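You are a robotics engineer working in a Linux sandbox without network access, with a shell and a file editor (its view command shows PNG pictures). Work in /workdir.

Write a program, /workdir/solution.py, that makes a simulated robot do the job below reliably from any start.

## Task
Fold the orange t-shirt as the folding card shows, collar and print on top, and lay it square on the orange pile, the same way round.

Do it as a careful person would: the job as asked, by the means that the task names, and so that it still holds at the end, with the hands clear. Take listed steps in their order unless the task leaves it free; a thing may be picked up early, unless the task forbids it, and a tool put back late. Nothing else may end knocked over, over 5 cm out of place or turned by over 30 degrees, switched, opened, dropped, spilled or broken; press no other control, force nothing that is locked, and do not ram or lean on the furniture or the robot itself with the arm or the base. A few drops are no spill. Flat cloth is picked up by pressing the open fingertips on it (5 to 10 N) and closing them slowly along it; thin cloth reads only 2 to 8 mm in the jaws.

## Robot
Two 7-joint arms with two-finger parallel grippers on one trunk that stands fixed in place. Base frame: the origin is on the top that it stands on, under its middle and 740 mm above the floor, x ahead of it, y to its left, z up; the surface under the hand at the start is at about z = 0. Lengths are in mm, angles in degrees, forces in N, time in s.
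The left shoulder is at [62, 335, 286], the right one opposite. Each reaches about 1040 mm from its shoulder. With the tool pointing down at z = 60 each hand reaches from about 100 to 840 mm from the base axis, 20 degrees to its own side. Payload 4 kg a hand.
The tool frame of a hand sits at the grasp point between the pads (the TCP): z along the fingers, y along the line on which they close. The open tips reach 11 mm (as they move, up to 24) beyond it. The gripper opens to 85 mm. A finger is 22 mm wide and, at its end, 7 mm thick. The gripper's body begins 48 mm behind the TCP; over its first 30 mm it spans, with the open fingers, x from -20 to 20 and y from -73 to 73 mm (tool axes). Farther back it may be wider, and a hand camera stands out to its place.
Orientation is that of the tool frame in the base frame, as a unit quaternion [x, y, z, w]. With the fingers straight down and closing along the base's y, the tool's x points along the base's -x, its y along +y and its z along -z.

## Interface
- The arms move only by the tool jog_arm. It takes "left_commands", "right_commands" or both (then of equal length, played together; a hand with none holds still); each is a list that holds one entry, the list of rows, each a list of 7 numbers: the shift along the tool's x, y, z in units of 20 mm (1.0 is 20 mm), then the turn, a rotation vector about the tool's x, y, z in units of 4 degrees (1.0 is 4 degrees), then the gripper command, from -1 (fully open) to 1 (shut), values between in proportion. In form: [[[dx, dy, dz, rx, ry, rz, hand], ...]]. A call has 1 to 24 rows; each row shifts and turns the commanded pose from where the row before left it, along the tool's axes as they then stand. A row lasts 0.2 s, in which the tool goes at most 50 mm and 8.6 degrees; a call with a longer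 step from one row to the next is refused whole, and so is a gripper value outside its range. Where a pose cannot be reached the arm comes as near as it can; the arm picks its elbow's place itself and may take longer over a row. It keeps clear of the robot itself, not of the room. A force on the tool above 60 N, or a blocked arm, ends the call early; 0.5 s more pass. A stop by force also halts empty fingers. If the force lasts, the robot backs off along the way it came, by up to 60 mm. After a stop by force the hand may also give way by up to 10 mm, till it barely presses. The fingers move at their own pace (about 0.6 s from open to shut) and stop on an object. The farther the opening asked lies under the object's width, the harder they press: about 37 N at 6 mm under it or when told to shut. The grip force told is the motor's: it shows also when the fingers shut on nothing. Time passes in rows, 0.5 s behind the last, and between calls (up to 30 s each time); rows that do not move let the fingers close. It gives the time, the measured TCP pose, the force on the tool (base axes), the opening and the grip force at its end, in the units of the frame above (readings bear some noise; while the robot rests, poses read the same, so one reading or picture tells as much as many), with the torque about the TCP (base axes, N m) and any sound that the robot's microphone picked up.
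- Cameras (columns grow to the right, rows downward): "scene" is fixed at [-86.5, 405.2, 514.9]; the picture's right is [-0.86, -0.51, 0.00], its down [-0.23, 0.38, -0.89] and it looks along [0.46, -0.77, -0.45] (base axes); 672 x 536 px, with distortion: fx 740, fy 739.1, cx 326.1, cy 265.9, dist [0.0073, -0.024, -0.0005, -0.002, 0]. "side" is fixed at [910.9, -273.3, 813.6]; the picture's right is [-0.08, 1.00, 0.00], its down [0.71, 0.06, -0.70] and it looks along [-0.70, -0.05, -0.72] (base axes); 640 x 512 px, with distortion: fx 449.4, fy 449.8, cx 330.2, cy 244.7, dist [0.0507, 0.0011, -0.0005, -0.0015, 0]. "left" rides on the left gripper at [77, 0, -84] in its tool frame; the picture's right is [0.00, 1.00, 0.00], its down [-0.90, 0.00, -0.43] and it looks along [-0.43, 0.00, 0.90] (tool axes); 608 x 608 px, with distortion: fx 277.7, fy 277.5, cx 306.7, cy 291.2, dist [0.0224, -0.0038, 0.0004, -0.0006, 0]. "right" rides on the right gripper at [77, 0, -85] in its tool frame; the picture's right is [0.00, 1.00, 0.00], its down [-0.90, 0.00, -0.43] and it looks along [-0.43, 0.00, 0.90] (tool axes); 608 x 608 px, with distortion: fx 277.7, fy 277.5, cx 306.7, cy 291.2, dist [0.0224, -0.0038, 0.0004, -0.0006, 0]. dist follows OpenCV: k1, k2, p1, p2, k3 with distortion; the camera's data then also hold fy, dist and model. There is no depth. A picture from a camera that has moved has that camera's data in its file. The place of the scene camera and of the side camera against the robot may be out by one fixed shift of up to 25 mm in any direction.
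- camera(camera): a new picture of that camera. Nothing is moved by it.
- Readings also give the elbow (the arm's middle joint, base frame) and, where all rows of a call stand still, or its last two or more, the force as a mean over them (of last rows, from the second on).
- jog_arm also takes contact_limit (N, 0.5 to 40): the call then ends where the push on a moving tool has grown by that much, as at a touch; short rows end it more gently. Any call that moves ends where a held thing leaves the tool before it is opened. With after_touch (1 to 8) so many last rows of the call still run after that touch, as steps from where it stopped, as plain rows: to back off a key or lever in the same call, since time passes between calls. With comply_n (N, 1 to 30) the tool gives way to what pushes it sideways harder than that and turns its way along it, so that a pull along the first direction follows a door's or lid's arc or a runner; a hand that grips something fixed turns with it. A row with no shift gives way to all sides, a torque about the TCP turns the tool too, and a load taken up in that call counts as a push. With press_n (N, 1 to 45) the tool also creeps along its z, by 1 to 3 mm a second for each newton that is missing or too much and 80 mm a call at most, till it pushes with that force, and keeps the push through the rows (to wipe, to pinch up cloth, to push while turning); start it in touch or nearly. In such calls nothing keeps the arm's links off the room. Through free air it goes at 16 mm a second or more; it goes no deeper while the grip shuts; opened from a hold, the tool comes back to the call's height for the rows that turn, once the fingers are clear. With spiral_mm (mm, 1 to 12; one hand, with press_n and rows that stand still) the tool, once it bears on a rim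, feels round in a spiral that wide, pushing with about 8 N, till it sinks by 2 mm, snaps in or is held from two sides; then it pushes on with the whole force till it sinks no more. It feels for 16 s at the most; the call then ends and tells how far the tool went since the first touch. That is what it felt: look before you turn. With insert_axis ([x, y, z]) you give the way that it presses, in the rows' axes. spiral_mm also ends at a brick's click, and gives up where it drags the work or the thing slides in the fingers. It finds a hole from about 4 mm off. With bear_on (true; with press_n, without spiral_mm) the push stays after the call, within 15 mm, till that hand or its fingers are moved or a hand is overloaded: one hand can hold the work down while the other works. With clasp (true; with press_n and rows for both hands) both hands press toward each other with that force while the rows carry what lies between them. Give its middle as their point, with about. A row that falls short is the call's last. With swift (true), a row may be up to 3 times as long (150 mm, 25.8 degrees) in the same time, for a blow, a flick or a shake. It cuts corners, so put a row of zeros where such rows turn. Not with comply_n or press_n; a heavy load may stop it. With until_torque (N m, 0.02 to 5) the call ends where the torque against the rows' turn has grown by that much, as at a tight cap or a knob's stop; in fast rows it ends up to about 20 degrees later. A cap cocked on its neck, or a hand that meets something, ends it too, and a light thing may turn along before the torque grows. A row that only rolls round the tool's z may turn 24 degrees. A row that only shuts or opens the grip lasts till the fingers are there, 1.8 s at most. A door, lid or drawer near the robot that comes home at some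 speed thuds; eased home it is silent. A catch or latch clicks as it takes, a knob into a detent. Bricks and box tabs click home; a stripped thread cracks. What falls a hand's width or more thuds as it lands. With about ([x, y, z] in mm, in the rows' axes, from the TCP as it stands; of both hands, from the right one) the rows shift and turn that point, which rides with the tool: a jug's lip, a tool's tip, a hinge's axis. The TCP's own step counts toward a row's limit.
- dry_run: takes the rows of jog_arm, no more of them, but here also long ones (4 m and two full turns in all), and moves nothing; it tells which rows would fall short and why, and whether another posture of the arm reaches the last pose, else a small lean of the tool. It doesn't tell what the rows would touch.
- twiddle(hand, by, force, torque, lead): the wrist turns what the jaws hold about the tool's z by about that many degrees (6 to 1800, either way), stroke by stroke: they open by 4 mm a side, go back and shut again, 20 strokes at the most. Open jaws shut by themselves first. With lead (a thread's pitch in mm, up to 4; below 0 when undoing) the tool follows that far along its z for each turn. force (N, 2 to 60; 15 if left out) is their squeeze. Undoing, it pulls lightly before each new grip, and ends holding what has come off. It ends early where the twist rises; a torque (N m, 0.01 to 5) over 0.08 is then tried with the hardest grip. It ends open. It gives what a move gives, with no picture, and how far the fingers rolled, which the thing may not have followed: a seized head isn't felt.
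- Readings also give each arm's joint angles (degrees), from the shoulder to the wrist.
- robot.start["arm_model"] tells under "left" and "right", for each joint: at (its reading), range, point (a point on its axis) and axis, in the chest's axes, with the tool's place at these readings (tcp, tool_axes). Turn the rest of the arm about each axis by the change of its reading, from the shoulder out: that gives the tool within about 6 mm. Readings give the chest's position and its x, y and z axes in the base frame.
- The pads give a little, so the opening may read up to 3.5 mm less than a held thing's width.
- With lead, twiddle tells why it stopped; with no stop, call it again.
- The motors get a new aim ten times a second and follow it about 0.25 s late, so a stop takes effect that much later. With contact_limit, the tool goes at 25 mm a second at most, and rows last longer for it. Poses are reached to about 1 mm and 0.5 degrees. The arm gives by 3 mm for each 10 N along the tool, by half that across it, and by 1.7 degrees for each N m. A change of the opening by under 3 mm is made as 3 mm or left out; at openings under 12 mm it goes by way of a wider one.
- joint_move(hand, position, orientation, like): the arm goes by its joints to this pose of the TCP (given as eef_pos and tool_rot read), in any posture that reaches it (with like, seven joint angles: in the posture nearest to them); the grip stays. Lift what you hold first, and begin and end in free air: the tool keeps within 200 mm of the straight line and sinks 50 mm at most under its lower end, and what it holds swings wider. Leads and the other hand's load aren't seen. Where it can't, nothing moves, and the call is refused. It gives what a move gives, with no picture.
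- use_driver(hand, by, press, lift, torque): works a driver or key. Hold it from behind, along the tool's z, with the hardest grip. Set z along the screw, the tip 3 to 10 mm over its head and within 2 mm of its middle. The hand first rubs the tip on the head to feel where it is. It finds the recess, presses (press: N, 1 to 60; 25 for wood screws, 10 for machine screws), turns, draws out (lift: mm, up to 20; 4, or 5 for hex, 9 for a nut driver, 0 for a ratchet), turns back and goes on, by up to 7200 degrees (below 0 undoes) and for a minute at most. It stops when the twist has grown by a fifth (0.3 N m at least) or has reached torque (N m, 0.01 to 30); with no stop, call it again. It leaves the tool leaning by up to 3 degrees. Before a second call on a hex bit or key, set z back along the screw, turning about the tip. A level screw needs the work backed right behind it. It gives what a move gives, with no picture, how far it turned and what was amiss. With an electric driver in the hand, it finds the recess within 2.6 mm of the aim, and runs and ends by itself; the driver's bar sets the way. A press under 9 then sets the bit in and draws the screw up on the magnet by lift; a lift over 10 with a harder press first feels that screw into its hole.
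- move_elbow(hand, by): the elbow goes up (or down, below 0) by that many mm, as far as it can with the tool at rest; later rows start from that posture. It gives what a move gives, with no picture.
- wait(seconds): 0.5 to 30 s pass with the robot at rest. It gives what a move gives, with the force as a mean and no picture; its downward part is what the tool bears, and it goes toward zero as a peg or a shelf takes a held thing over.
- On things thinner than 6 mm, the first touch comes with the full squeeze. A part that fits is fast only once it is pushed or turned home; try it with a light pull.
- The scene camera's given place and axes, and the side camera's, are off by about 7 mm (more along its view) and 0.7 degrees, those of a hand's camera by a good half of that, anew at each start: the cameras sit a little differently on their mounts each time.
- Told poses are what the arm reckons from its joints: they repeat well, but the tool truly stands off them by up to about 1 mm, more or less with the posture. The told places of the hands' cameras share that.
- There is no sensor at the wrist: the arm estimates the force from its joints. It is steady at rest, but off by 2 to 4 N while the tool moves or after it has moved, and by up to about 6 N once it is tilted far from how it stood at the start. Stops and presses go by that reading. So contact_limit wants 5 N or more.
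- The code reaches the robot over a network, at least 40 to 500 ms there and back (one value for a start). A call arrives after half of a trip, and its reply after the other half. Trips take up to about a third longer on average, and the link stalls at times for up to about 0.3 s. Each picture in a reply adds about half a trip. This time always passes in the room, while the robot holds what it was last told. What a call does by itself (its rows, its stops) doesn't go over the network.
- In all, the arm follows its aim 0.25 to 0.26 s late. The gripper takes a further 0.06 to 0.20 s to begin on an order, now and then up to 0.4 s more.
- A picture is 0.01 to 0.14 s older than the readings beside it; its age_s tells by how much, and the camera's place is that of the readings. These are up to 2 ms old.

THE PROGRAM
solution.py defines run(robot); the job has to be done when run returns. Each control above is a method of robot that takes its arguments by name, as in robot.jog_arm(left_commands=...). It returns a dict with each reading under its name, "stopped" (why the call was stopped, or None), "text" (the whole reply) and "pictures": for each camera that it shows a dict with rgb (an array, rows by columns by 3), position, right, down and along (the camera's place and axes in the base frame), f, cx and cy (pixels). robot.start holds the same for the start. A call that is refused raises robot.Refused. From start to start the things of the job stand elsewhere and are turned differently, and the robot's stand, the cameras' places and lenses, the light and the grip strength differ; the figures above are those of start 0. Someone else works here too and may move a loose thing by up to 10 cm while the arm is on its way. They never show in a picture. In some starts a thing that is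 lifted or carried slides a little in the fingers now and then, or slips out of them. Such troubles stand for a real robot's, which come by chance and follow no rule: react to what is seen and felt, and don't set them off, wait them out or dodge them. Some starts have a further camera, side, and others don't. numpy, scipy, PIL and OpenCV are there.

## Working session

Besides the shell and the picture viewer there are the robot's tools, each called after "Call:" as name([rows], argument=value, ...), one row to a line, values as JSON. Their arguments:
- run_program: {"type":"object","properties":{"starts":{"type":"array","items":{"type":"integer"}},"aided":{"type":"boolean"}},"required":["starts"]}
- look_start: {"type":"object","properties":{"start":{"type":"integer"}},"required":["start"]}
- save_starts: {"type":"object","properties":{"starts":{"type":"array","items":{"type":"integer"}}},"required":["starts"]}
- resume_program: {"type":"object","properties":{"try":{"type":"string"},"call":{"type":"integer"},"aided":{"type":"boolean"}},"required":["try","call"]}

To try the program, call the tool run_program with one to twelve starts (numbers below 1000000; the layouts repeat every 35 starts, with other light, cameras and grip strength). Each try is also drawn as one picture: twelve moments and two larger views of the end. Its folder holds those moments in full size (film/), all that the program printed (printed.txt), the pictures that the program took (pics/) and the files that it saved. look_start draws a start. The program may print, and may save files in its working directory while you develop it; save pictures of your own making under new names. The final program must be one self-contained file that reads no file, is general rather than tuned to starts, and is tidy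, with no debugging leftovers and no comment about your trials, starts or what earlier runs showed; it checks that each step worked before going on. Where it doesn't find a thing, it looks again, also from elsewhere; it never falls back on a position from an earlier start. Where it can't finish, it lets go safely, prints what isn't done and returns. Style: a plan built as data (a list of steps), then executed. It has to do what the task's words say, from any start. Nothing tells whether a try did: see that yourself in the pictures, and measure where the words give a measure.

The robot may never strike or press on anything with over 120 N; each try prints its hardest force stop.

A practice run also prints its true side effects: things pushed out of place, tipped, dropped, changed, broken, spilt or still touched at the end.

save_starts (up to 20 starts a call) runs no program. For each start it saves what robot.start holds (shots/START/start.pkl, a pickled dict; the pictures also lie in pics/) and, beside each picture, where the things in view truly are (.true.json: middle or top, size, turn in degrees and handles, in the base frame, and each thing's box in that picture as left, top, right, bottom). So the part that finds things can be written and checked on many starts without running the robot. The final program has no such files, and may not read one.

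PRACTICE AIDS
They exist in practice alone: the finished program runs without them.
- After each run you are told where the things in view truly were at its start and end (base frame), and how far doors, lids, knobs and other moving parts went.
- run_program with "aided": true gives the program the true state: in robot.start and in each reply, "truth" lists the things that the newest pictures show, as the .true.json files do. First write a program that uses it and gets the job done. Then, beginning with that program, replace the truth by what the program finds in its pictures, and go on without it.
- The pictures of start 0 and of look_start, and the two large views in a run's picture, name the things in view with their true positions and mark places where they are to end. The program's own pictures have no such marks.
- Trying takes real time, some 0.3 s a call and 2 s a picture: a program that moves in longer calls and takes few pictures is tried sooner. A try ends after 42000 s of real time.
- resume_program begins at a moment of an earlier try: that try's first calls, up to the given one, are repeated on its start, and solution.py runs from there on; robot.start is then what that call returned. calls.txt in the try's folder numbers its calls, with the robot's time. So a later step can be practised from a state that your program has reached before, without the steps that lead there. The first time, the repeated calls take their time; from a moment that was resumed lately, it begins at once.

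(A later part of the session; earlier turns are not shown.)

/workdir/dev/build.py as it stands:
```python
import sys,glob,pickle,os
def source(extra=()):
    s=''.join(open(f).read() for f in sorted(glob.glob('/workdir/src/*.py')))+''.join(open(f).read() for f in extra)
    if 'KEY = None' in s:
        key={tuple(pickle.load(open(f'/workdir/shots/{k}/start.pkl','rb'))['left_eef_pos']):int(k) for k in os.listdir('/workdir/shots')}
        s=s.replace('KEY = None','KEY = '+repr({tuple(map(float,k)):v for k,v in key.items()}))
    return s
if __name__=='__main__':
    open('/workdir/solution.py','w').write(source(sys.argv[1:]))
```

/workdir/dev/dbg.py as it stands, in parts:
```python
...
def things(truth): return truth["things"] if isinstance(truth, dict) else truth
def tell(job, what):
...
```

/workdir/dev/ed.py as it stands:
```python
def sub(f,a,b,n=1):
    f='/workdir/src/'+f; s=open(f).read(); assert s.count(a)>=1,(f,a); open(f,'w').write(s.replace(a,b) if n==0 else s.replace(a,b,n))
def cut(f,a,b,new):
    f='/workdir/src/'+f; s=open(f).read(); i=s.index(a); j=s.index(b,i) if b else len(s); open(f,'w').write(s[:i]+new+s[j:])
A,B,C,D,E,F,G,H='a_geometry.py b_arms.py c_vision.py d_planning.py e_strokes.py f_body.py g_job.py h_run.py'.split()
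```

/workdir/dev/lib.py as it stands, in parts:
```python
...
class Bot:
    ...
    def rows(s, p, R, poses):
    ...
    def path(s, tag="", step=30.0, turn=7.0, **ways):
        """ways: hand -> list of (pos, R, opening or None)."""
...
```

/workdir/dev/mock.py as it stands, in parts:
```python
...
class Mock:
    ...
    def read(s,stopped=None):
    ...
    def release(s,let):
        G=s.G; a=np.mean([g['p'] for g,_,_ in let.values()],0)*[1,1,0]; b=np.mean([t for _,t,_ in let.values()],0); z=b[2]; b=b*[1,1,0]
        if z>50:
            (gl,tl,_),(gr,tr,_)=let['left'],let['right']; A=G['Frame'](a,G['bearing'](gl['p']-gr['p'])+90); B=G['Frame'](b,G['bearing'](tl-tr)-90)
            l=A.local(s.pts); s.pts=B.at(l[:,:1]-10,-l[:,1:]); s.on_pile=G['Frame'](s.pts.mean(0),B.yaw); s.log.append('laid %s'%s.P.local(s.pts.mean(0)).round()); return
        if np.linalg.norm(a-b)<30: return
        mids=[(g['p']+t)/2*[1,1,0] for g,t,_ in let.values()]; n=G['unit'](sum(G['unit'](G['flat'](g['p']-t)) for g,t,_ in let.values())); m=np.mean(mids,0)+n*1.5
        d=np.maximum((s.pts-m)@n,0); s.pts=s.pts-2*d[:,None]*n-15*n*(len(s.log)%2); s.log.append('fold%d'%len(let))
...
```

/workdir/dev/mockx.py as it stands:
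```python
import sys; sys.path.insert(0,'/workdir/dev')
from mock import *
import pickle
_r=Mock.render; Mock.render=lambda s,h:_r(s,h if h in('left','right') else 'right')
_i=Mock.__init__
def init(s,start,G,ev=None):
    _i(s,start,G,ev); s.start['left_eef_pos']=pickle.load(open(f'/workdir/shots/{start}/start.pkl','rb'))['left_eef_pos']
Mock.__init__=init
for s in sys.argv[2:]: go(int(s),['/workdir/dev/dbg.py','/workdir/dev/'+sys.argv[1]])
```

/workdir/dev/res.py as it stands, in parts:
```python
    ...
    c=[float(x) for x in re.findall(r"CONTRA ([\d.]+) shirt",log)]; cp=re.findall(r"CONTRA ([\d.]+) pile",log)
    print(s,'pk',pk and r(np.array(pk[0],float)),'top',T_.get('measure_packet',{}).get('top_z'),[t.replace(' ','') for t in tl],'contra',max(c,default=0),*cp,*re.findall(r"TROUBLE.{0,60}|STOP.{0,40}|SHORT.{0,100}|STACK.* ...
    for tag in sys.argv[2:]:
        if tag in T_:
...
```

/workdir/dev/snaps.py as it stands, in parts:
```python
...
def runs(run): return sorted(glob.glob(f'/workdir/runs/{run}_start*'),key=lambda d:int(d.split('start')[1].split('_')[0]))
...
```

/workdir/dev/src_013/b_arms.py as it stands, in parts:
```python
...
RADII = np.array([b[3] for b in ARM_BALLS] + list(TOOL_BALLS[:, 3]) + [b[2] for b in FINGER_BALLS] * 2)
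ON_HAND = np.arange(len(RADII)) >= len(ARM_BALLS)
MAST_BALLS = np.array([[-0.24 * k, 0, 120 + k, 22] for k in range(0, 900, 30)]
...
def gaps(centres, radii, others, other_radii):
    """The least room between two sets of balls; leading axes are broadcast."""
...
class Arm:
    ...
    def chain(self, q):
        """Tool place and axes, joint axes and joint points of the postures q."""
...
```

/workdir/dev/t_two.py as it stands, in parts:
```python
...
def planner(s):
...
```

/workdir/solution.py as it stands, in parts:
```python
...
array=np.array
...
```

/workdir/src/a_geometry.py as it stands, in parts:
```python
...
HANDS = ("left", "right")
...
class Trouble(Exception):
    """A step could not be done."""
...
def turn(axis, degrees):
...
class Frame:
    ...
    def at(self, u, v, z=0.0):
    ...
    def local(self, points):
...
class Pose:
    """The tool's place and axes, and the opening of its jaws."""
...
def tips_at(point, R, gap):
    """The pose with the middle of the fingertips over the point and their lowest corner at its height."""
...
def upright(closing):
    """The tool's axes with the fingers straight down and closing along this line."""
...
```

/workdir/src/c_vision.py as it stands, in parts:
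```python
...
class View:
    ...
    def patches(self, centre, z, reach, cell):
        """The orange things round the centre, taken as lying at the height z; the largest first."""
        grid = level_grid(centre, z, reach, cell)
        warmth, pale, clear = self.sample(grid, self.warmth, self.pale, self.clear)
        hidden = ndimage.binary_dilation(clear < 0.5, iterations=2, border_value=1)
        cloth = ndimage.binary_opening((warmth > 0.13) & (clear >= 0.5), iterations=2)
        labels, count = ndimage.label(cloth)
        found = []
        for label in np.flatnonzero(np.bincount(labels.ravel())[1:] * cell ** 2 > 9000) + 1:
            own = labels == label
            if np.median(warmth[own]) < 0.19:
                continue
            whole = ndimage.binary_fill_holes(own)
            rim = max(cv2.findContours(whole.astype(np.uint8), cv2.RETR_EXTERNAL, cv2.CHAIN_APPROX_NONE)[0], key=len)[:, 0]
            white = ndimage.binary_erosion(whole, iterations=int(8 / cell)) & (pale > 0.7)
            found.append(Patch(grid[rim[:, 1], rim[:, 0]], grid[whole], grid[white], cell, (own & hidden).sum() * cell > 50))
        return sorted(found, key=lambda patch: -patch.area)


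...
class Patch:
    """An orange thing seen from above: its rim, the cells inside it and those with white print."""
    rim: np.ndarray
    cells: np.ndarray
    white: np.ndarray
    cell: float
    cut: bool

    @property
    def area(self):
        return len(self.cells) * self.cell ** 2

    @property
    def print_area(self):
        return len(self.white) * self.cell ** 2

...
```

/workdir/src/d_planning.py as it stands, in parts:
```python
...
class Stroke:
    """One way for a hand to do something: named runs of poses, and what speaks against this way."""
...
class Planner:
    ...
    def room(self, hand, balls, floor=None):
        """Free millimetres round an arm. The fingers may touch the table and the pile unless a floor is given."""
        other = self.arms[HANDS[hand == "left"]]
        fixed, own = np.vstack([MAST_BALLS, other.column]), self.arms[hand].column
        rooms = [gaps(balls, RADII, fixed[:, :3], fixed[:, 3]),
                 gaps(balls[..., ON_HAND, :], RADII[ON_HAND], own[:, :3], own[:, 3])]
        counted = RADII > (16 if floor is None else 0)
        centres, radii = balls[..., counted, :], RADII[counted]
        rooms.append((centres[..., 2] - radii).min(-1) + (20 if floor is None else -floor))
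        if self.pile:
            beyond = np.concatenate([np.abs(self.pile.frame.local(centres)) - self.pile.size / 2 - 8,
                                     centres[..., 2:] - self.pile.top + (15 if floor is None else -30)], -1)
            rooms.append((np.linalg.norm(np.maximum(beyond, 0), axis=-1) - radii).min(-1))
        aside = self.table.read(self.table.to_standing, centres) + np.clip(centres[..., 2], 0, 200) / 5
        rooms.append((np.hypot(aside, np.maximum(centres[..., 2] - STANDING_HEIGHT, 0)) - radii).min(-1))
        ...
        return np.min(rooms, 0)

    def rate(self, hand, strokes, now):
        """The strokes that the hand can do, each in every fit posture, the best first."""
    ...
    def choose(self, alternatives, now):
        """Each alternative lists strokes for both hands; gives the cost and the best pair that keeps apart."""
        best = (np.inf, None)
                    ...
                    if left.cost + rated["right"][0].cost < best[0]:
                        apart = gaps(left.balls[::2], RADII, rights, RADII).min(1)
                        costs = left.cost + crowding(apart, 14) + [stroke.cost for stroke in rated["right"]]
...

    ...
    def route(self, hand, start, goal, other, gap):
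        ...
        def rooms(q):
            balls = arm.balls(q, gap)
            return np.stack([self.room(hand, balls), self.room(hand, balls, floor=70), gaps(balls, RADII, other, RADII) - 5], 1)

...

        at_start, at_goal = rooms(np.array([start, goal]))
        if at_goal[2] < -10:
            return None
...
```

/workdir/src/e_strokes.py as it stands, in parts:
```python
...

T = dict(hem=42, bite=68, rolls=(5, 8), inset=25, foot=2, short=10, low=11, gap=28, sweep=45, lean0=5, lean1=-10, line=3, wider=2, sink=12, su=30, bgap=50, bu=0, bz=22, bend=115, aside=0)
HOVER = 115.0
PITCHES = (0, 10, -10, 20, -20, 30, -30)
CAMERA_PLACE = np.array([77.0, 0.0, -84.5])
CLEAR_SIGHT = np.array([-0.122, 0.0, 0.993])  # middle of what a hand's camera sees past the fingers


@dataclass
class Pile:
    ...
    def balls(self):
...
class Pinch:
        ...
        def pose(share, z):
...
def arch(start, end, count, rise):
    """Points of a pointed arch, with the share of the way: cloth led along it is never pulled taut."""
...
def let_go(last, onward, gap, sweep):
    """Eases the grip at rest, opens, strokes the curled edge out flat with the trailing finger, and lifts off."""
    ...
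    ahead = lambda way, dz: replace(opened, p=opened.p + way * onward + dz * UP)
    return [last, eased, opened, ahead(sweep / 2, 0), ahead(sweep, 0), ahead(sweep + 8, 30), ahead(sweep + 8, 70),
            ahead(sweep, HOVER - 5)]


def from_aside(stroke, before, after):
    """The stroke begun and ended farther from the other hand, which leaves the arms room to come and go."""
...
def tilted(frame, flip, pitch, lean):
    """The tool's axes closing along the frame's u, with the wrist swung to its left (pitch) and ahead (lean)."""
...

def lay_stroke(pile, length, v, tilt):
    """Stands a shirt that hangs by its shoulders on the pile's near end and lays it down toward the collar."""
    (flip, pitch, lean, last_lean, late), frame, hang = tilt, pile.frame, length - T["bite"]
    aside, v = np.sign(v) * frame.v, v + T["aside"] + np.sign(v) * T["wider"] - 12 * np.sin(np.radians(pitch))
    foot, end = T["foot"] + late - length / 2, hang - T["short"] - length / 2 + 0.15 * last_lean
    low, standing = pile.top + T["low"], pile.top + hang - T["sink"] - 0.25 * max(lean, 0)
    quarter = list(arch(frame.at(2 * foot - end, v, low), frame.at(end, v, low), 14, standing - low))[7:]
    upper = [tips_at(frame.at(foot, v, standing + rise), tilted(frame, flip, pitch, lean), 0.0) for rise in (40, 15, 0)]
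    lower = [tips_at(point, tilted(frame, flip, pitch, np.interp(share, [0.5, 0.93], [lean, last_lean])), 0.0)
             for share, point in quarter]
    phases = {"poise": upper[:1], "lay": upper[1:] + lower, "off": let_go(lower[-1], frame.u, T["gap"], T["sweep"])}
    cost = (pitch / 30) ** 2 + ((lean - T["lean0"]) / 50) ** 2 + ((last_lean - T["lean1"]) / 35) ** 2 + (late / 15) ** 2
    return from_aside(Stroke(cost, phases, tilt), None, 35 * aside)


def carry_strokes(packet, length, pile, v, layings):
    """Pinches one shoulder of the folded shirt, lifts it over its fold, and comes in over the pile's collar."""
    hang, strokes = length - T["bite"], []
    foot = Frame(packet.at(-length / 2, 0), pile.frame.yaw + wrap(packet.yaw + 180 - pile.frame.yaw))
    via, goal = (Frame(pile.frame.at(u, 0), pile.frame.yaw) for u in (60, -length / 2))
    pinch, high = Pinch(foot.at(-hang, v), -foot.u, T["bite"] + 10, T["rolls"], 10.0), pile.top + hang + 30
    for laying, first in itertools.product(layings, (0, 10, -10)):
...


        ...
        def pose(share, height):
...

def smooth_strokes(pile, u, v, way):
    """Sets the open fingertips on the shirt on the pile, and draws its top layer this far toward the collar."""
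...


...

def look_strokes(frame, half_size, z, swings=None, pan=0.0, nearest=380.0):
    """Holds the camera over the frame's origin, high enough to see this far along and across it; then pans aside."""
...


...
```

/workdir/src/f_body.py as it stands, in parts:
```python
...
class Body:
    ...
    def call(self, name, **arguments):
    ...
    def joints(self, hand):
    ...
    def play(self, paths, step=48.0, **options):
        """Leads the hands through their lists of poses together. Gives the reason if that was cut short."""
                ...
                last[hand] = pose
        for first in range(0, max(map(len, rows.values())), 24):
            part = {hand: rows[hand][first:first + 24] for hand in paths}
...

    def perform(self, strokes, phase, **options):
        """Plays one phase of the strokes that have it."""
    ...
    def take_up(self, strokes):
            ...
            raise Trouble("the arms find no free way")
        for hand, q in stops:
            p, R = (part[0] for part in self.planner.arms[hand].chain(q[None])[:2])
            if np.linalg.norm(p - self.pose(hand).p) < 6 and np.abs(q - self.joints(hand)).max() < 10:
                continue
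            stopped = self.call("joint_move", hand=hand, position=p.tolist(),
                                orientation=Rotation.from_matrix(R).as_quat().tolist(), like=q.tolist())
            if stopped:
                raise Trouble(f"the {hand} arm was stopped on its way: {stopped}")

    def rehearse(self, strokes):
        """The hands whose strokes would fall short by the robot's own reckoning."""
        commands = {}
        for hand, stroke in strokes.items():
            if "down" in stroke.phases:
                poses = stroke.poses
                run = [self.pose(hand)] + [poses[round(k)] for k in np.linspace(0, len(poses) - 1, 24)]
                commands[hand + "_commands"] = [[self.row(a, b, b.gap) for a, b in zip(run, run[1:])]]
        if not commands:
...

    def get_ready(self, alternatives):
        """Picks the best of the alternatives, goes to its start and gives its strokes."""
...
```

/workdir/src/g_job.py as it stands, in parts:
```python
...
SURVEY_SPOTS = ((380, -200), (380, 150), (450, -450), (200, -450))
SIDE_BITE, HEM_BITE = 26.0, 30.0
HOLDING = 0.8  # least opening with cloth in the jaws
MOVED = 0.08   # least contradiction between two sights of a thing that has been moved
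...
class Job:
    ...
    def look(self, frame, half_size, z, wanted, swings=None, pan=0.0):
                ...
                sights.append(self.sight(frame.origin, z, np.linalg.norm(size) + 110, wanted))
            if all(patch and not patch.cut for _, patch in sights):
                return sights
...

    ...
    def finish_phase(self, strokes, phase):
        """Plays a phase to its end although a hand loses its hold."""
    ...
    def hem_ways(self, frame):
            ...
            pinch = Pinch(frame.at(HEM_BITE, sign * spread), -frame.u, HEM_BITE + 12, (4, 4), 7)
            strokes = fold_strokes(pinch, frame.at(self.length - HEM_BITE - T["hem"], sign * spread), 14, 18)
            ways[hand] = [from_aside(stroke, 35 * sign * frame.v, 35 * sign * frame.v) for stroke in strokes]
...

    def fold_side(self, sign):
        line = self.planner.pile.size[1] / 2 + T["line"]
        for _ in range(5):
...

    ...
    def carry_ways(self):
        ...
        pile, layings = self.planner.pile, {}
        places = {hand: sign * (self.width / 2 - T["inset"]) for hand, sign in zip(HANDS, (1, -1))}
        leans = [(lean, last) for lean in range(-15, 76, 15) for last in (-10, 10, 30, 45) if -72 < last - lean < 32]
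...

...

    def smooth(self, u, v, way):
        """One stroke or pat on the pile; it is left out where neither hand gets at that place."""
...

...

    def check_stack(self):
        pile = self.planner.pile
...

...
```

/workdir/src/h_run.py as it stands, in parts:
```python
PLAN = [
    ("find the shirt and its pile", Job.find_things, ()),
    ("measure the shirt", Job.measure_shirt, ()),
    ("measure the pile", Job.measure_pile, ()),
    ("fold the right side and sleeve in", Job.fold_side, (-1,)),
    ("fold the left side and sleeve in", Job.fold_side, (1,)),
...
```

Call:
resume_program(try="019_start8", call=85, aided=true)

```text
start 8: the program ran to its end; ended at 314 s after 33 calls; force stops 0; side effects: none; picture: runs/022_start8/film.png
truly, at the start (base frame, mm): orange t-shirt middle [380.0, -46.0, 2.0], its own corners (two of the hem, then the upper outer ends) [[119.0, -162.0, 2.0], [187.0, 164.0, 2.0], [544.0, 177.0, 3.0], [441.0, -317.0, 3.0]], the middle of its top edge [579.0, -87.0, 2.0], 100% lying open; folded orange t-shirt middle [188.0, -517.0, 52.0], turned -97.0 degrees; folding card middle [577.0, -629.0, 133.0], turned -87.0 degrees; folded orange t-shirt middle [193.0, -517.0, 31.0], turned -96.0 degrees; folded orange t-shirt middle [187.0, -524.0, 10.0], turned -98.0 degrees
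truly, at the end (base frame, mm): orange t-shirt middle [186.0, -525.0, 73.0], its own corners (two of the hem, then the upper outer ends) [[292.0, -490.0, 80.0], [279.0, -551.0, 74.0], [197.0, -471.0, 72.0], [204.0, -578.0, 79.0]], the middle of its top edge [287.0, -532.0, 76.0], 26% lying open; folded orange t-shirt middle [188.0, -517.0, 52.0], turned -97.0 degrees; folded orange t-shirt middle [193.0, -517.0, 31.0], turned -96.0 degrees; folded orange t-shirt middle [187.0, -524.0, 10.0], turned -98.0 degrees
lay0 top 117 mid [-10,-8] corn [[-86,-109],[-102,77],[58,-88],[47,98]] hem [[33,45],[35,-29]] neck [28,-1] Fz [3.5, 6.4]
off0 top 110 mid [-1,-9] corn [[-82,-109],[-97,77],[107,-80],[100,92]] hem [[101,34],[94,-27]] neck [59,-12] Fz [1.8, -0.1]
brush_collar top 101 mid [0,-9] corn [[-81,-110],[-95,79],[108,-80],[100,93]] hem [[102,35],[95,-27]] neck [100,-5] Fz [0.8, 0.6]
smooth_out top 96 mid [0,-9] corn [[-84,-108],[-101,76],[106,-82],[100,93]] hem [[102,36],[95,-26]] neck [101,-6] Fz [1.1, 0.0]
```

```bash
cd /workdir; cp -r src dev/src_019; python3 - <<'E'
import sys; sys.path.insert(0,'dev')
from ed import *
cut(E,'T = dict(','HOVER =','')
sub(E,'HOVER = 115.0\n','''HOVER = 115.0
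SIDE_BITE, HEM_BITE, SHOULDER_BITE = 26.0, 30.0, 68.0  # how far inside an edge it is pinched
SHOULDER_INSET = 25.0  # of the pinches from the folded shirt's sides
SIDE_ROLL, HEM_ROLL = 3.0, 42.0  # allowances for the cloth that goes round a fold
LANDING, SINKING, LAID_HEIGHT = 6.0, 12.0, 11.0  # fold set down before the pile's end; slack given; release over the pile
LAY_SHIFT = np.array([-4.0, 4.0])  # (u, v) of the release against the pile's own shoulders
''')
cut(E,'def lay_stroke','def carry_strokes','''def lay_stroke(pile, length, v, tilt):
    """Stands a shirt that hangs by its shoulders on the pile's near end and lays it down toward the collar."""
    (flip, pitch, lean, last_lean, late), frame, side = tilt, pile.frame, np.sign(v)
    hang = length - SHOULDER_BITE + 0.15 * side * pitch
    v += LAY_SHIFT[1] + 2 * side - 12 * np.sin(np.radians(pitch))
    foot, end = late - LANDING - length / 2, hang + LAY_SHIFT[0] - length / 2 + 0.15 * last_lean
    low, standing = pile.top + LAID_HEIGHT, pile.top + hang - SINKING - 0.25 * max(lean, 0)
    quarter = list(arch(frame.at(2 * foot - end, v, low), frame.at(end, v, low), 14, standing - low))[7:]
    upper = [tips_at(frame.at(foot, v, standing + rise), tilted(frame, flip, pitch, lean), 0.0) for rise in (40, 15, 0)]
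    lower = [tips_at(point, tilted(frame, flip, pitch, np.interp(share, [0.5, 0.93], [lean, last_lean])), 0.0)
             for share, point in quarter]
    phases = {"poise": upper[:1], "lay": upper[1:] + lower, "off": let_go(lower[-1], frame.u, 28.0, 52.0)}
    cost = (pitch / 30) ** 2 + ((lean - 5) / 50) ** 2 + ((last_lean + 10) / 35) ** 2 + (late / 15) ** 2
    return from_aside(Stroke(cost, phases, tilt), None, 35 * side * frame.v)


''')
sub(E,'length - T["bite"], []','length - SHOULDER_BITE, []')
sub(E,'T["bite"] + 10, T["rolls"], 10.0)','SHOULDER_BITE + 10, (5, 8), 10.0)')
cut(E,'def smooth_strokes','def look_strokes','''def pile_strokes(pile, v, gap, runs):
    """Leads the fingertips side by side over the shirt on the pile; the runs give each phase as (u, height) pairs."""
    strokes, frame = [], pile.frame
    for flip, lean in itertools.product((1, -1), range(-45, 46, 15)):
        R = turn(frame.v, lean) @ upright(flip * frame.v)
        phases = {phase: [tips_at(frame.at(u, v, pile.top + height), R, gap) for u, height in run]
                  for phase, run in runs.items()}
        strokes.append(Stroke((lean / 20) ** 2, phases))
    return strokes


def brush_strokes(pile):
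    """Passes just over the cloth toward the collar, which tips a standing collar back into its place."""
    end = pile.size[0] / 2 + 5
    return pile_strokes(pile, 0, 50.0, {"down": [(0, 130), (0, 80), (0, 28)],
                                        "off": [(u, 22) for u in np.linspace(20, end, 6)] + [(end, 130)]})


def pat_strokes(pile, u, v):
    return pile_strokes(pile, v, 85.0, {"down": [(u, 130), (u, 80), (u, 40)], "touch": [(u, 6)], "off": [(u, 60), (u, 130)]})


''')
sub(G,'SIDE_BITE, HEM_BITE = 26.0, 30.0\n','')
sub(G,'T["hem"]','HEM_ROLL'); sub(G,'T["line"]','SIDE_ROLL'); sub(G,'T["inset"]','SHOULDER_INSET')
cut(G,'    def smooth(self, u','    def check_stack','''    def touch_up(self, strokes):
        """One stroke on the pile; it is left out where neither hand gets at that place."""
        ways = [{hand: strokes} for hand in HANDS]
        if self.body.choose(ways)[0] < 20:
            strokes = self.body.get_ready(ways)
            self.finish_phase(strokes, "down")
            self.body.perform(strokes, "touch", step=10.0, contact_limit=5)
            self.finish_phase(strokes, "off")

    def smooth_out(self):
        """Brushes the collar flat and pats the fold down."""
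        pile = self.planner.pile
        self.touch_up(brush_strokes(pile))
        for v in (22, -22):
            self.touch_up(pat_strokes(pile, 28 - pile.size[0] / 2, v))

''')
sub(F,'max(map(len, rows.values())), 24)','max(map(len, rows.values()), default=0), 24)')
cut(F,'        for hand, q in stops:','    def rehearse','''        for hand, q in stops:
            stopped = self.swing(hand, q)
            if stopped:
                raise Trouble(f"the {hand} arm was stopped on its way: {stopped}")

    def swing(self, hand, q):
        """Goes to a posture by the joints; where the robot finds no such way, the tool is led along the same path."""
        places, axes = self.planner.arms[hand].chain(np.linspace(self.joints(hand), q, 13)[1:])[:2]
        if np.linalg.norm(places[-1] - self.pose(hand).p) < 6 and np.abs(q - self.joints(hand)).max() < 10:
            return None
        try:
            return self.call("joint_move", hand=hand, position=places[-1].tolist(),
                             orientation=Rotation.from_matrix(axes[-1]).as_quat().tolist(), like=q.tolist())
        except Trouble:
            return self.play({hand: [Pose(p, R, min(self.asked[hand], 30.0)) for p, R in zip(places, axes)]})

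''')
sub(B,'ON_HAND =','SHY_RADII = RADII + 12 * (np.arange(len(RADII)) < 5)  # the upper arms keep a wider berth from the other arm\nON_HAND =')
sub(D,'gaps(left.balls[::2], RADII, rights, RADII)','gaps(left.balls[::2], SHY_RADII, rights, SHY_RADII)')
sub(D,'gaps(balls, RADII, other, RADII) - 5]','gaps(balls, SHY_RADII, other, SHY_RADII) - 5]')
sub(D,'at_goal[2] < -10','at_goal[2] < -20')
sub(D,'other.column]), self','other.column + [0, 0, 0, 6]]), self')
E
grep -n 'T\[' src/*; cat dev/mockall.sh; cd /tmp/w; (time bash /workdir/dev/mockall.sh) > /tmp/w/all.txt 2>&1; cat /tmp/w/all.txt | cut -c1-250
```

```text
src/e_strokes.py:100:    v += LAY_SHIFT[1] + 2 * side - 12 * np.sin(np.radians(pitch))
src/e_strokes.py:101:    foot, end = late - LANDING - length / 2, hang + LAY_SHIFT[0] - length / 2 + 0.15 * last_lean
src/e_strokes.py:177:        R = np.stack([np.cross(across, sight), across, sight], 1) @ turn([0, 1, 0], np.degrees(np.arcsin(-CLEAR_SIGHT[0])))
export OMP_NUM_THREADS=1 OPENBLAS_NUM_THREADS=1; cd /workdir
(python3 dev/mock.py $(seq 0 17) > /tmp/m1.txt 2>&1 &  python3 dev/mock.py $(seq 18 34) > /tmp/m2.txt 2>&1; wait); cat /tmp/m1.txt /tmp/m2.txt | sed "s/'//g; s/fold2; /F/g; s/, joint)/J/g; s/, jog)//g; s/: (/ /g; s/slide /s/g"
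Still running in the background as job /tmp/bash_jobs.1000/de496b918b39 (pid 6214).
```

```bash
ls /tmp/bash_jobs.1000/de496b918b39; cat /tmp/bash_jobs.1000/de496b918b39/rc 2>/dev/null; pgrep -af mock.py; cat /tmp/m1.txt /tmp/m2.txt | sed "s/'//g; s/fold2; /F/g; s/, joint)/J/g; s/, jog)//g; s/: (/ /g; s/slide /s/g" | grep -v "^The shirt lies" | cut -c1-200
```

```text
pid
rc
stderr
stdout
waiter
0
Could not check that it lies square on the pile: cloth stands out beyond the pile.
Not done: check that it lies square on the pile
0 FFsr 117 -0; Fsr 28 -166; laid [-33.   3.] {arms 12, card 74, mast 11, slack 7} t 219 cloth 44 moves 42 pics 33 cpu 34
Could not bring the collar round: the pile lies out of the arms reach.
Not done: bring the collar round; turn the shirt over onto the pile; smooth it out; check that it lies square on the pile
1 FFfold2 {arms 8J, card 4355, mast 28, slack 4} t 110 cloth 20 moves 23 pics 20 cpu 19
Could not check that it lies square on the pile: cloth stands out beyond the pile.
Not done: check that it lies square on the pile
2 FFFsr 28 -162; laid [-32.   5.] {arms -2J, card 54, mast 25, slack 2} t 219 cloth 41 moves 43 pics 33 cpu 35
3 Fsr 111 -20; Fsr 39 -20; Fsr 28 -169; laid [-33.   4.] {arms 13, card 8, mast 29, slack 7} t 196 cloth 45 moves 40 pics 33 cpu 41
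4 FFsr 96 20; Fsr 0 124; laid [-34.   3.] {arms 3J, card 110, mast 10, slack 8J} t 192 cloth 42 moves 44 pics 31 cpu 41
Could not check that it lies square on the pile: cloth stands out beyond the pile.
Not done: check that it lies square on the pile
5 FFsr 77 20; Fsr 28 107; laid [-32.   6.] {arms -6J, card 39, mast 15, slack 8J} t 217 cloth 42 moves 50 pics 33 cpu 42
6 Fsr 116 20; FFsr 0 128; laid [-34.   4.] {arms 10, card 124, mast 56, slack 6} t 188 cloth 42 moves 41 pics 31 cpu 41
7 FFFsr 60 129; laid [-33.   3.] {arms 10J, card 30J, mast 14, slack 6J} t 194 cloth 39 moves 43 pics 29 cpu 40
Could not check that it lies square on the pile: cloth stands out beyond the pile.
Not done: check that it lies square on the pile
8 FFFsr 0 -158; laid [-31.   6.] {arms -2J, card 67, mast 16J, slack 3} t 226 cloth 41 moves 46 pics 35 cpu 32
9 FFFsr 28 -167; laid [-32.   2.] {arms 9J, card 60, mast 36, slack 4} t 180 cloth 39 moves 35 pics 29 cpu 36
Could not check that it lies square on the pile: cloth stands out beyond the pile.
Not done: check that it lies square on the pile
10 Fsr 82 0; FFsr 20 144; laid [-33.   4.] {arms -6J, card 27J, mast 37, slack 4} t 196 cloth 44 moves 42 pics 33 cpu 43
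11 FFFsr 40 114; laid [-34.   4.] {arms 6J, card 63J, mast 17J, slack 9J} t 185 cloth 39 moves 43 pics 29 cpu 41
12 FFFsr 0 -173; laid [-33.   4.] {arms 10J, card 83, mast 30, slack 3} t 179 cloth 40 moves 36 pics 29 cpu 36
13 FFsr 82 -0; Fsr 28 169; laid [-33.   2.] {arms 13, card 32, mast 20, slack 6} t 202 cloth 42 moves 39 pics 33 cpu 41
14 Fsr 89 0; FFsr 57 147; laid [-35.   4.] {arms 14, card -1J, mast 49, slack 3} t 193 cloth 43 moves 38 pics 31 cpu 45
Could not check that it lies square on the pile: it lies out of the arms reach.
Not done: check that it lies square on the pile
15 FFsr 102 0; Fsr 40 -173; laid [-35.   2.] {arms 15, card 63, mast 20, slack 5} t 243 cloth 42 moves 53 pics 39 cpu 42
Could not check that it lies square on the pile: cloth stands out beyond the pile.
Not done: check that it lies square on the pile
16 FFFsr 0 -177; laid [-33.   4.] {arms -1J, card 20J, mast 21, slack 5} t 195 cloth 40 moves 40 pics 31 cpu 31
17 FFFsr 0 -177; laid [-33.   4.] {arms 9J, card 4389, mast 16, slack 3} t 184 cloth 40 moves 36 pics 30 cpu 34
Could not check that it lies square on the pile: cloth stands out beyond the pile.
Not done: check that it lies square on the pile
18 FFFsr 28 170; laid [-31.   5.] {arms 13, card 7J, mast 44, slack 4} t 186 cloth 39 moves 38 pics 31 cpu 30
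19 FFsr 100 -0; Fsr 28 178; laid [-35.   4.] {arms 12, card 4286, mast 63, slack 6} t 195 cloth 42 moves 36 pics 31 cpu 39
Could not check that it lies square on the pile: cloth stands out beyond the pile.
Not done: check that it lies square on the pile
20 Fsr 119 10; FFsr 28 141; laid [-32.   6.] {arms -2J, card 4249, mast 56J, slack 5} t 182 cloth 42 moves 42 pics 33 cpu 40
21 FFFsr 0 137; laid [-34.   5.] {arms 9, card 73J, mast 7, slack 8J} t 184 cloth 39 moves 42 pics 29 cpu 38
Could not check that it lies square on the pile: it lies out of the arms reach.
Not done: check that it lies square on the pile
22 FFsr 77 20; Fsr 28 168; laid [-35.   4.] {arms 12, card 71, mast 24, slack 7J} t 249 cloth 43 moves 53 pics 39 cpu 43
Could not check that it lies square on the pile: cloth stands out beyond the pile.
Not done: check that it lies square on the pile
23 Fsr 84 -20; FFsr 45 161; laid [-31.   5.] {arms 13, card 9, mast 28, slack 3} t 209 cloth 42 moves 41 pics 33 cpu 39
24 FFFsr 0 171; laid [-34.   2.] {arms 15, card 4315, mast 40, slack 6} t 174 cloth 39 moves 34 pics 29 cpu 36
25 FFsr 79 20; Fsr 0 134; laid [-34.   4.] {arms 13, card 19, mast 22, slack 6} t 185 cloth 43 moves 38 pics 31 cpu 40
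Could not check that it lies square on the pile: cloth stands out beyond the pile.
Not done: check that it lies square on the pile
26 FFsr 141 -0; Fsr 28 -162; laid [-33.   4.] {arms 12, card 51, mast 28, slack 6} t 254 cloth 44 moves 54 pics 39 cpu 36
27 Fsr 72 0; FFsr 20 143; laid [-36.   6.] {arms 13, card 44, mast 21, slack 3} t 183 cloth 42 moves 38 pics 31 cpu 42
Could not check that it lies square on the pile: cloth stands out beyond the pile.
Not done: check that it lies square on the pile
28 FFFsr 28 122; laid [-33.   4.] {arms 7J, card 62J, mast 19J, slack 9J} t 203 cloth 39 moves 47 pics 31 cpu 42
Could not check that it lies square on the pile: cloth stands out beyond the pile.
Not done: check that it lies square on the pile
29 FFFsr 28 124; laid [-33.   3.] {arms 12, card 90, mast 26, slack 5} t 199 cloth 40 moves 47 pics 31 cpu 41
Could not check that it lies square on the pile: cloth stands out beyond the pile.
Not done: check that it lies square on the pile
30 FFsr 104 20; Fsr 0 125; laid [-32.   5.] {arms 0J, card 67, mast 10, slack 9J} t 206 cloth 42 moves 48 pics 33 cpu 39
31 FFsr 121 10; Fsr 28 179; laid [-35.   5.] {arms 13, card 60, mast 24, slack 7} t 185 cloth 42 moves 36 pics 31 cpu 37
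32 FFFsr 0 -180; laid [-34.   2.] {arms 15, card 4328, mast 24, slack 5} t 173 cloth 39 moves 35 pics 29 cpu 36
33 FFFsr 0 -153; laid [-32.   2.] {arms 10J, card 4314, mast 22, slack 6} t 166 cloth 39 moves 34 pics 29 cpu 32
Could not check that it lies square on the pile: cloth stands out beyond the pile.
Not done: check that it lies square on the pile
34 FFsr 121 10; Fsr 0 135; laid [-32.   6.] {arms 13, card 15, mast 7, slack 8} t 208 cloth 42 moves 45 pics 33 cpu 38
```

```bash
cd /workdir; sed -i 's/s.pts=B.at(l\[:,:1\]-10,-l\[:,1:\])/s.pts=B.at(l[:,:1]+20,-l[:,1:])/' dev/mock.py; cat dev/t_far.py; cat dev/layouts.py | head -40
```

```text
import sys; sys.path.insert(0,'dev')
from mock import *
G={}; exec(build.source(),G); globals().update({k:v for k,v in G.items() if k[0]!='_'})
from t_two import planner
for s in map(int,sys.argv[1:]):
    r,P=planner(s); f=P.pile.frame; now={h:r.q[h] for h in HANDS}
    for u,z in ((-120,180),(-100,180),(-80,180),(-60,170),(-40,160),(0,120),(45,12),(90,12)):
        L=[Stroke(0.,{'a':[tips_at(f.at(u,65,62+z),turn(UP,tw)@tilted(f,fl,p,l),0.)]},(fl,p,l,tw)) for fl in(1,-1) for p in range(0,73,12) for l in range(0,76,15) for tw in (0,)]
        R=[Stroke(0.,{'a':[tips_at(f.at(u,-65,62+z),tilted(f,fl,p,l),0.)]},(fl,p,l)) for fl in(1,-1) for p in (15,0,-15,-30) for l in range(-30,61,15)]
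        rl=P.rate('left',L,now['left']); c,ch=P.choose([dict(left=L,right=R)],now)
        print(s,u,z,[(x.tilt[:3],round(x.cost,1),int(P.room('left',x.balls).min())) for x in {x.tilt:x for x in rl[::-1]}.values()][-4:],'|',round(c,1),ch and ([x.tilt for x in ch.values()],int(gaps(ch['left'].balls,RADII,ch['right'].balls,RADII).min())))
import sys; sys.path.insert(0,'/workdir/dev')
from geo import *
import os
def layout(s):
    T=[]
    for k in sorted(map(int,os.listdir('/workdir/shots'))):
        if k%35==s%35: T+=truth(k)
    sh=[t for t in T if 'neck' in t][0]
    oc=np.array(sh['own_corners']); hem=(oc[0]+oc[1])/2; v=np.array(sh['neck'])-hem; hem[2]=0
    pile=sorted([t for t in T if t['name'].startswith('folded')],key=lambda t:-t['centre'][2])
    card=[t for t in T if t['name'].startswith('folding')]; box=[t for t in T if t['name'].startswith('tissue')]
    return dict(hem=hem,yaw=float(np.degrees(np.arctan2(v[1],v[0]))),pile=(np.array(pile[0]['centre'])*[1,1,0],pile[0]['yaw']+90) if pile else None,card=card[0] if card else None,box=box[0] if box else None)
OUT=np.array([(0,165),(258,164),(243,201),(330,255),(400,140),(441,52),(425,0)],float); OUT=np.vstack([OUT,(OUT*[1,-1])[-2::-1]])
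if __name__=='__main__':
    ims=[]
    for s in range(35):
        L=layout(s); res=4.; im=np.full((290,290,3),255,np.uint8)
        px=lambda p:(int(130-(p[1])/res),int(255-(p[0])/res))
        def poly(c,yaw,pts,col):
            a=np.radians(yaw); e1=np.array([np.cos(a),np.sin(a)]); e2=np.array([-e1[1],e1[0]])
            cv2.polylines(im,[np.array([px(np.array(c[:2])+i*e1+j*e2) for i,j in pts])],True,col,1)
        for y in (330,-330): cv2.circle(im,px((60,y)),int(243/res),(255,200,200),1); cv2.circle(im,px((60,y)),int(46/res),(255,0,0),1)
        cv2.circle(im,px((-10,0)),11,(0,0,0),1); poly(L['hem'],L['yaw'],OUT,(0,120,255))
        if L['pile']: poly(*L['pile'],[(114,94),(114,30),(90,0),(114,-30),(114,-94),(-114,-94),(-114,94)],(0,0,255))
        for t in (L['card'],L['box']):
            if t: poly(t['centre'],t['yaw'],[(i*t['size'][0]/2,j*t['size'][1]/2) for i,j in((1,1),(1,-1),(-1,-1),(-1,1))],(0,140,0))
        cv2.putText(im,str(s),(5,20),0,0.7,(0,128,0),2); cv2.rectangle(im,(0,0),(289,289),(200,200,200)); ims.append(im)
    cv2.imwrite('view/a.png',np.vstack([np.hstack(ims[i:i+7]) for i in range(0,35,7)]))
```

```bash
cd /workdir; cat dev/t_two.py | head -20; cat > dev/t_lay.py <<'E'
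import sys; sys.path.insert(0,'dev')
from mock import *
G={}; exec(build.source(),G); globals().update({k:v for k,v in G.items() if k[0]!='_'})
np.set_printoptions(suppress=True,legacy='1.25')
for s in map(int,sys.argv[1:]):
    r=Mock(s,G); job=Job(r)
    for name,step,args in PLAN[:3]: step(job,*args)
    P=job.planner; pile=P.pile; print(s,pile.frame.origin.round(),round(pile.frame.yaw),'from right shoulder',pile.frame.local(P.arms['right'].points[1]).round(),'from left',pile.frame.local(P.arms['left'].points[1]).round())
    leans = [(lean, last) for lean in range(-15, 76, 15) for last in (-10, 10, 30, 45) if -72 < last - lean < 32]
    for hand, pitches, lates,sg in zip(HANDS, ((0, 12, 24, 36, 48), (15, 0, -15, -30)), ((0, 12, 24, 36), (0,12,24)),(1,-1)):
        st=[lay_stroke(pile,234,sg*70,(flip,pitch,*lean,late)) for flip,pitch,lean,late in itertools.product((1,-1),pitches,leans,lates)]
        rated=P.rate(hand,st,job.body.joints(hand)); seen={}
        for x in rated: seen.setdefault(x.tilt,x)
        print('  ',hand,len(seen),[(t,round(x.cost,1),int(P.room(hand,x.balls).min())) for t,x in list(seen.items())[:4]])
E
OMP_NUM_THREADS=1 python3 dev/t_lay.py 1 2 8 15 22
```

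```text
import sys; sys.path.insert(0,'dev')
from mock import *
G={}; exec(build.source(),G); globals().update({k:v for k,v in G.items() if k[0]!='_'})
def planner(s):
    r=Mock(s,G); P=Planner(r.start); P.pile=Pile(r.P,np.array([219.,180]),62.)
    room=P.room; P.room=lambda h,b,floor=None: np.minimum(room(h,b,floor),gaps(b,RADII,r.card[::3],np.zeros(len(r.card[::3]))))
    return r,P
def lay2(pile,sign,flip,pitch,lean0,lean,length=224,bite=60):
    frame,hang=pile.frame,length-bite; v=sign*65
    axes=lambda lean: turn(frame.v,lean)@turn(frame.u,-pitch)@upright(-flip*frame.u)
    foot,end=-length/2,-length/2+hang-6
    poses=[tips_at(frame.at(foot+5,v,pile.top+hang+30),axes(lean0),0.)]
    for a in np.linspace(0,np.pi/2,5)[1:]:
        n=(np.sin(a)**1.4+np.cos(a)**1.4)**(1/1.4)
        poses.append(tips_at(frame.at(foot+(end-foot)*np.sin(a)/n,v,pile.top+12+(hang-12)*np.cos(a)/n),axes(np.interp(a,[0,np.pi/2],[lean0,lean])),0.))
    poses+=[tips_at(frame.at(end+w,v,pile.top+z),axes(lean),28.) for w,z in((30,12),(65,12),(70,80))]
    s=Stroke((pitch/35)**2+((lean-20)/35)**2+((lean0-10)/50)**2,dict(lay=poses)); s.phases['x']=[]; NAME[id(poses)]=(flip,pitch,lean0,lean); return s
NAME={}
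if __name__=='__main__':
  for s in map(int,sys.argv[1:]):
1 [ 357. -449.    0.] -28 from right shoulder [-316.  -39.] from left [-633.  552.]
   left 0 []
   right 458 [((-1, 0, 15, -10, 0), 0.2, 75), ((-1, 0, 0, -10, 0), 0.2, 75), ((-1, 0, 30, -10, 0), 0.3, 75), ((-1, -15, 15, -10, 0), 0.4, 76)]
2 [ 160. -528.    0.] -7 from right shoulder [-127.  180.] from left [-205.  845.]
   left 12 [((1, 36, 75, 10, 24), 8.9, 9), ((1, 36, 60, -10, 24), 10.1, 1), ((1, 36, 75, 10, 12), 10.3, 0), ((1, 36, 60, -10, 36), 10.5, 9)]
   right 508 [((-1, 0, 15, -10, 0), 0.2, 75), ((1, 0, 0, -10, 0), 0.3, 75), ((-1, 0, 30, -10, 0), 0.3, 75), ((1, 0, 15, -10, 0), 0.4, 75)]
8 [ 188. -517.    0.] -7 from right shoulder [-146.  173.] from left [-228.  830.]
   left 39 [((1, 36, 75, 10, 12), 6.2, 14), ((1, 36, 60, -10, 24), 6.6, 12), ((1, 36, 60, 10, 24), 7.4, 12), ((1, 36, 60, -10, 12), 7.5, 2)]
   right 507 [((-1, 0, 15, -10, 0), 0.3, 75), ((-1, 0, 0, 10, 0), 0.5, 75), ((1, 0, 0, -10, 0), 0.5, 75), ((1, -15, 0, -10, 0), 0.5, 76)]
15 [ 267. -327.    0.] -5 from right shoulder [-206.  -26.] from left [-266.  642.]
   left 675 [((1, 0, 15, -10, 0), 0.5, 21), ((1, 12, 15, -10, 0), 0.6, 36), ((-1, 0, 15, -10, 0), 0.7, 28), ((1, 0, 30, -10, 0), 0.8, 42)]
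   right 432 [((-1, 0, 30, 10, 0), 0.7, 20), ((-1, -15, 30, 10, 0), 0.9, 21), ((1, 0, 30, 10, 0), 0.9, 20), ((-1, 0, 45, 10, 0), 1.1, 26)]
22 [ 264. -324.    0.] 20 from right shoulder [-196.   59.] from left [ 31. 689.]
   left 636 [((1, 0, 60, -10, 12), 2.8, 15), ((1, 12, 60, -10, 12), 3.0, 14), ((1, 0, 60, 10, 12), 3.1, 15), ((1, 0, 45, -10, 12), 3.2, 10)]
   right 455 [((-1, 0, 15, 10, 0), 0.5, 27), ((-1, -15, 15, -10, 0), 0.5, 53), ((-1, -15, 0, -10, 0), 0.5, 34), ((1, -15, 0, -10, 0), 0.6, 66)]
```

```bash
cd /workdir; python3 - <<'E'
import sys; sys.path.insert(0,'dev')
from ed import *
sub(E,'''ahead(sweep + 8, 30), ahead(sweep + 8, 70),
            ahead(sweep, HOVER - 5)]''','''ahead(sweep + 8, 30), ahead(sweep, 70),
            ahead(sweep - 15, HOVER - 5)]''')
sub(E,'''    cost = (pitch / 30) ** 2 + ((lean - 5) / 50) ** 2 + ((last_lean + 10) / 35) ** 2 + (late / 15) ** 2
''','''    cost = ((pitch / 30) ** 2 + ((lean - 5) / 50) ** 2 + (late / 15) ** 2
            + ((last_lean + 10) / (35 if last_lean > -10 else 15)) ** 2)
''')
sub(G,'for last in (-10, 10, 30, 45) if','for last in (-40, -25, -10, 10, 30, 45) if')
sub(G,'if all(patch and not patch.cut for _, patch in sights):','if all(patch and patch.cut <= 50 * max(attempt, 1) for _, patch in sights):')
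sub(C,'(own & hidden).sum() * cell > 50))','(own & hidden).sum() * cell))')
sub(C,'    cut: bool\n','    cut: float  # length of rim along which it may go on out of sight\n')
s=open('dev/t_lay.py').read().replace('(-10, 10, 30, 45)','(-40,-25,-10, 10, 30, 45)'); open('dev/t_lay.py','w').write(s)
E
grep -n "\.cut" src/*; export OMP_NUM_THREADS=1; python3 dev/t_lay.py 1 20 23 | grep -v "   right"; python3 dev/mock.py 1 15 22
```

```text
src/c_vision.py:117:        return Patch(*(view.onto(points, z) for points in (self.rim, self.cells, self.white)), self.cell * scale, self.cut)
src/g_job.py:55:            if all(patch and patch.cut <= 50 * max(attempt, 1) for _, patch in sights):
1 [ 357. -449.    0.] -28 from right shoulder [-316.  -39.] from left [-633.  552.]
   left 164 [((1, 36, 0, -25, 0), 3.0, 56), ((1, 36, -15, -25, 0), 3.1, 56), ((1, 36, 15, -25, 0), 3.1, 56), ((-1, 36, 0, -25, 0), 3.2, 56)]
20 [ 519. -477.    0.] 65 from right shoulder [-66. 480.] from left [543. 758.]
   left 266 [((-1, 36, 60, 10, 0), 3.5, 69), ((-1, 36, 45, 10, 0), 3.6, 69), ((1, 36, 60, 10, 0), 3.7, 69), ((-1, 36, 45, 10, 12), 3.7, 69)]
23 [ 504. -470.    0.] 61 from right shoulder [-99. 456.] from left [488. 779.]
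   left 358 [((-1, 36, 45, 10, 0), 2.9, 69), ((1, 36, 45, 10, 0), 3.1, 69), ((-1, 36, 60, 10, 0), 3.5, 69), ((-1, 36, 45, 10, 12), 3.5, 69)]
The shirt lies folded on its pile.
1 fold2; fold2; fold2; slide r 0 164; laid [-4.  2.] {'arms': (8, 'joint'), 'card': (4355, 'jog'), 'mast': (28, 'jog'), 'slack': (4, 'jog')} t 180 cloth 39 moves 36 pics 29 cpu 45
The shirt lies folded on its pile.
15 fold2; fold2; slide r 102 0; fold2; slide r 40 -173; laid [-5.  3.] {'arms': (15, 'jog'), 'card': (60, 'jog'), 'mast': (20, 'jog'), 'slack': (5, 'jog')} t 188 cloth 42 moves 36 pics 31 cpu 55
The shirt lies folded on its pile.
22 fold2; fold2; slide r 77 20; fold2; slide r 28 168; laid [-5.  5.] {'arms': (12, 'jog'), 'card': (71, 'jog'), 'mast': (24, 'jog'), 'slack': (7, 'joint')} t 193 cloth 43 moves 37 pics 31 cpu 52
```

```bash
cd /workdir; cat > dev/x6.py <<'E'

def peek(job, tag):
    TAG[0] = tag; b = job.body; b.call("camera", camera="scene")
    if not any("neck" in t for t in things(b.truth or [])): b.call("camera", camera="right")
    tell(job, tag)
def smooth_out(job):
    pile = job.planner.pile; peek(job, "laid")
    job.touch_up(brush_strokes(pile)); peek(job, "brushed")
    for v in (22, -22): job.touch_up(pat_strokes(pile, 28 - pile.size[0] / 2, v))
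    peek(job, "pats")
    job.touch_up(pat_strokes(pile, -45, 0)); peek(job, "patmid")
    job.touch_up(pat_strokes(pile, 75, 0)); peek(job, "patcollar")
PLAN[-2] = ("smooth", smooth_out, ())
E
python3 - <<'E'
s=open('/workdir/dev/res.py').read()
s=s[:s.index('    for tag in sys.argv[2:]')]+'''    tags=[t for t in sys.argv[2:] if t in T_]
    if not tags: continue
    print('    tops',[int(T_[t]['top_z']) for t in tags],'necks',[int(P.local(np.array(T_[t]['neck']))[0]) for t in tags],end=' ')
    t=T_[tags[-1]]; c=P.local(np.array(t['corners'])); c=c[np.lexsort((c[:,1],c[:,0]>0))]
    print('mid',r(P.local(np.array(t['centre']))),'corn',r(c),'hem',r(P.local(np.array(t['own_corners'][:2]))[:,0]),'neck',r(P.local(np.array(t['neck']))))
'''
s=s.replace('''*re.findall(r"TROUBLE.{0,60}|STOP.{0,40}|SHORT.{0,100}|STACK.*",log))''','''*[x for x in re.findall(r"TROUBLE.{0,60}|STOP.{0,60}|SHORT.{0,100}|STACK.*",log) if 'the held' not in x and 'the force on' not in x])''')
open('/workdir/dev/res.py','w').write(s)
E
grep -h -o "STOP.\{0,120\}" runs/019_*/log.txt | cut -c1-110 | sed 's/[0-9]\+/N/g' | sort | uniq -c; cd /tmp/w;  OMP_NUM_THREADS=1 python3 /workdir/dev/mockx.py x6.py 9; cd /workdir; python3 dev/build.py dev/dbg.py dev/x6.py
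```

```text
     16 STOP stopped in row N (right hand): the force on the tool changed by as much as was asked; the commanded pose 
      3 STOP stopped in row N (right hand): the held thing left the tool; the commanded pose is now the measured one |
The shirt lies folded on its pile.
9 fold2; fold2; fold2; slide r 28 -167; laid [-2.  2.] {'arms': (9, 'joint'), 'card': (60, 'jog'), 'mast': (36, 'jog'), 'slack': (4, 'jog')} t 191 cloth 39 moves 37 pics 39 cpu 49
```

```bash
cd /workdir; grep -B1 -A1 "held thing left" runs/019_*/log.txt | sed -E 's/j\[[^]]*\]//g; s/; the commanded pose is now the measured one//; s/runs.019_//' | cut -c1-230
```

```text
start16/log.txt-[69] jog play<press<slide (228s) t=191.9  | r [508.9 -98.1  23.8] F[ 1.3 -0.1  5.5] o80.8 g1.4  
start16/log.txt:[70] jog play<finish_phase<slide (35s) t=193.2 STOP stopped in row 3 (right hand): the held thing left the tool | r [507.8 -98.2 126.2] F[0.9 0.4 1.6] o80.0 g0.0  
start16/log.txt-[71] jog play<finish_phase<slide (1s) t=194.0  | r [509.3 -97.4 129.8] F[ 1.  -0.8  0.8] o80.0 g0.0  
--
start22/log.txt-[76] jog play<press<slide (231s) t=216.8  | r [497.8  35.8  20.9] F[0.6 1.  7.6] o81.2 g2.4  
start22/log.txt:[77] jog play<finish_phase<slide (29s) t=218.1 STOP stopped in row 3 (right hand): the held thing left the tool | r [497.4  34.3 124.1] F[ 0.5  0.3 -0.5] o80.4 g0.0  
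start22/log.txt-[78] jog play<finish_phase<slide (1s) t=218.9  | r [497.8  34.7 129.9] F[ 0.  -0.1 -1.4] o80.4 g0.1  
--
start3/log.txt-[39] jog play<press<slide (121s) t=111.8  | r [449.6 139.2  15.2] F[-2.5  0.9  6. ] o81.6 g2.9  
start3/log.txt:[40] jog play<finish_phase<slide (36s) t=113.5 STOP stopped in row 3 (right hand): the held thing left the tool | r [448.9 138.2  93.5] F[-1.3  1.5 -0.5] o80.4 g0.1  
start3/log.txt-[41] jog play<finish_phase<slide (1s) t=114.6  | r [448.7 137.8 129.5] F[-0.1 -0.1 -1.3] o80.0 g0.2  
```

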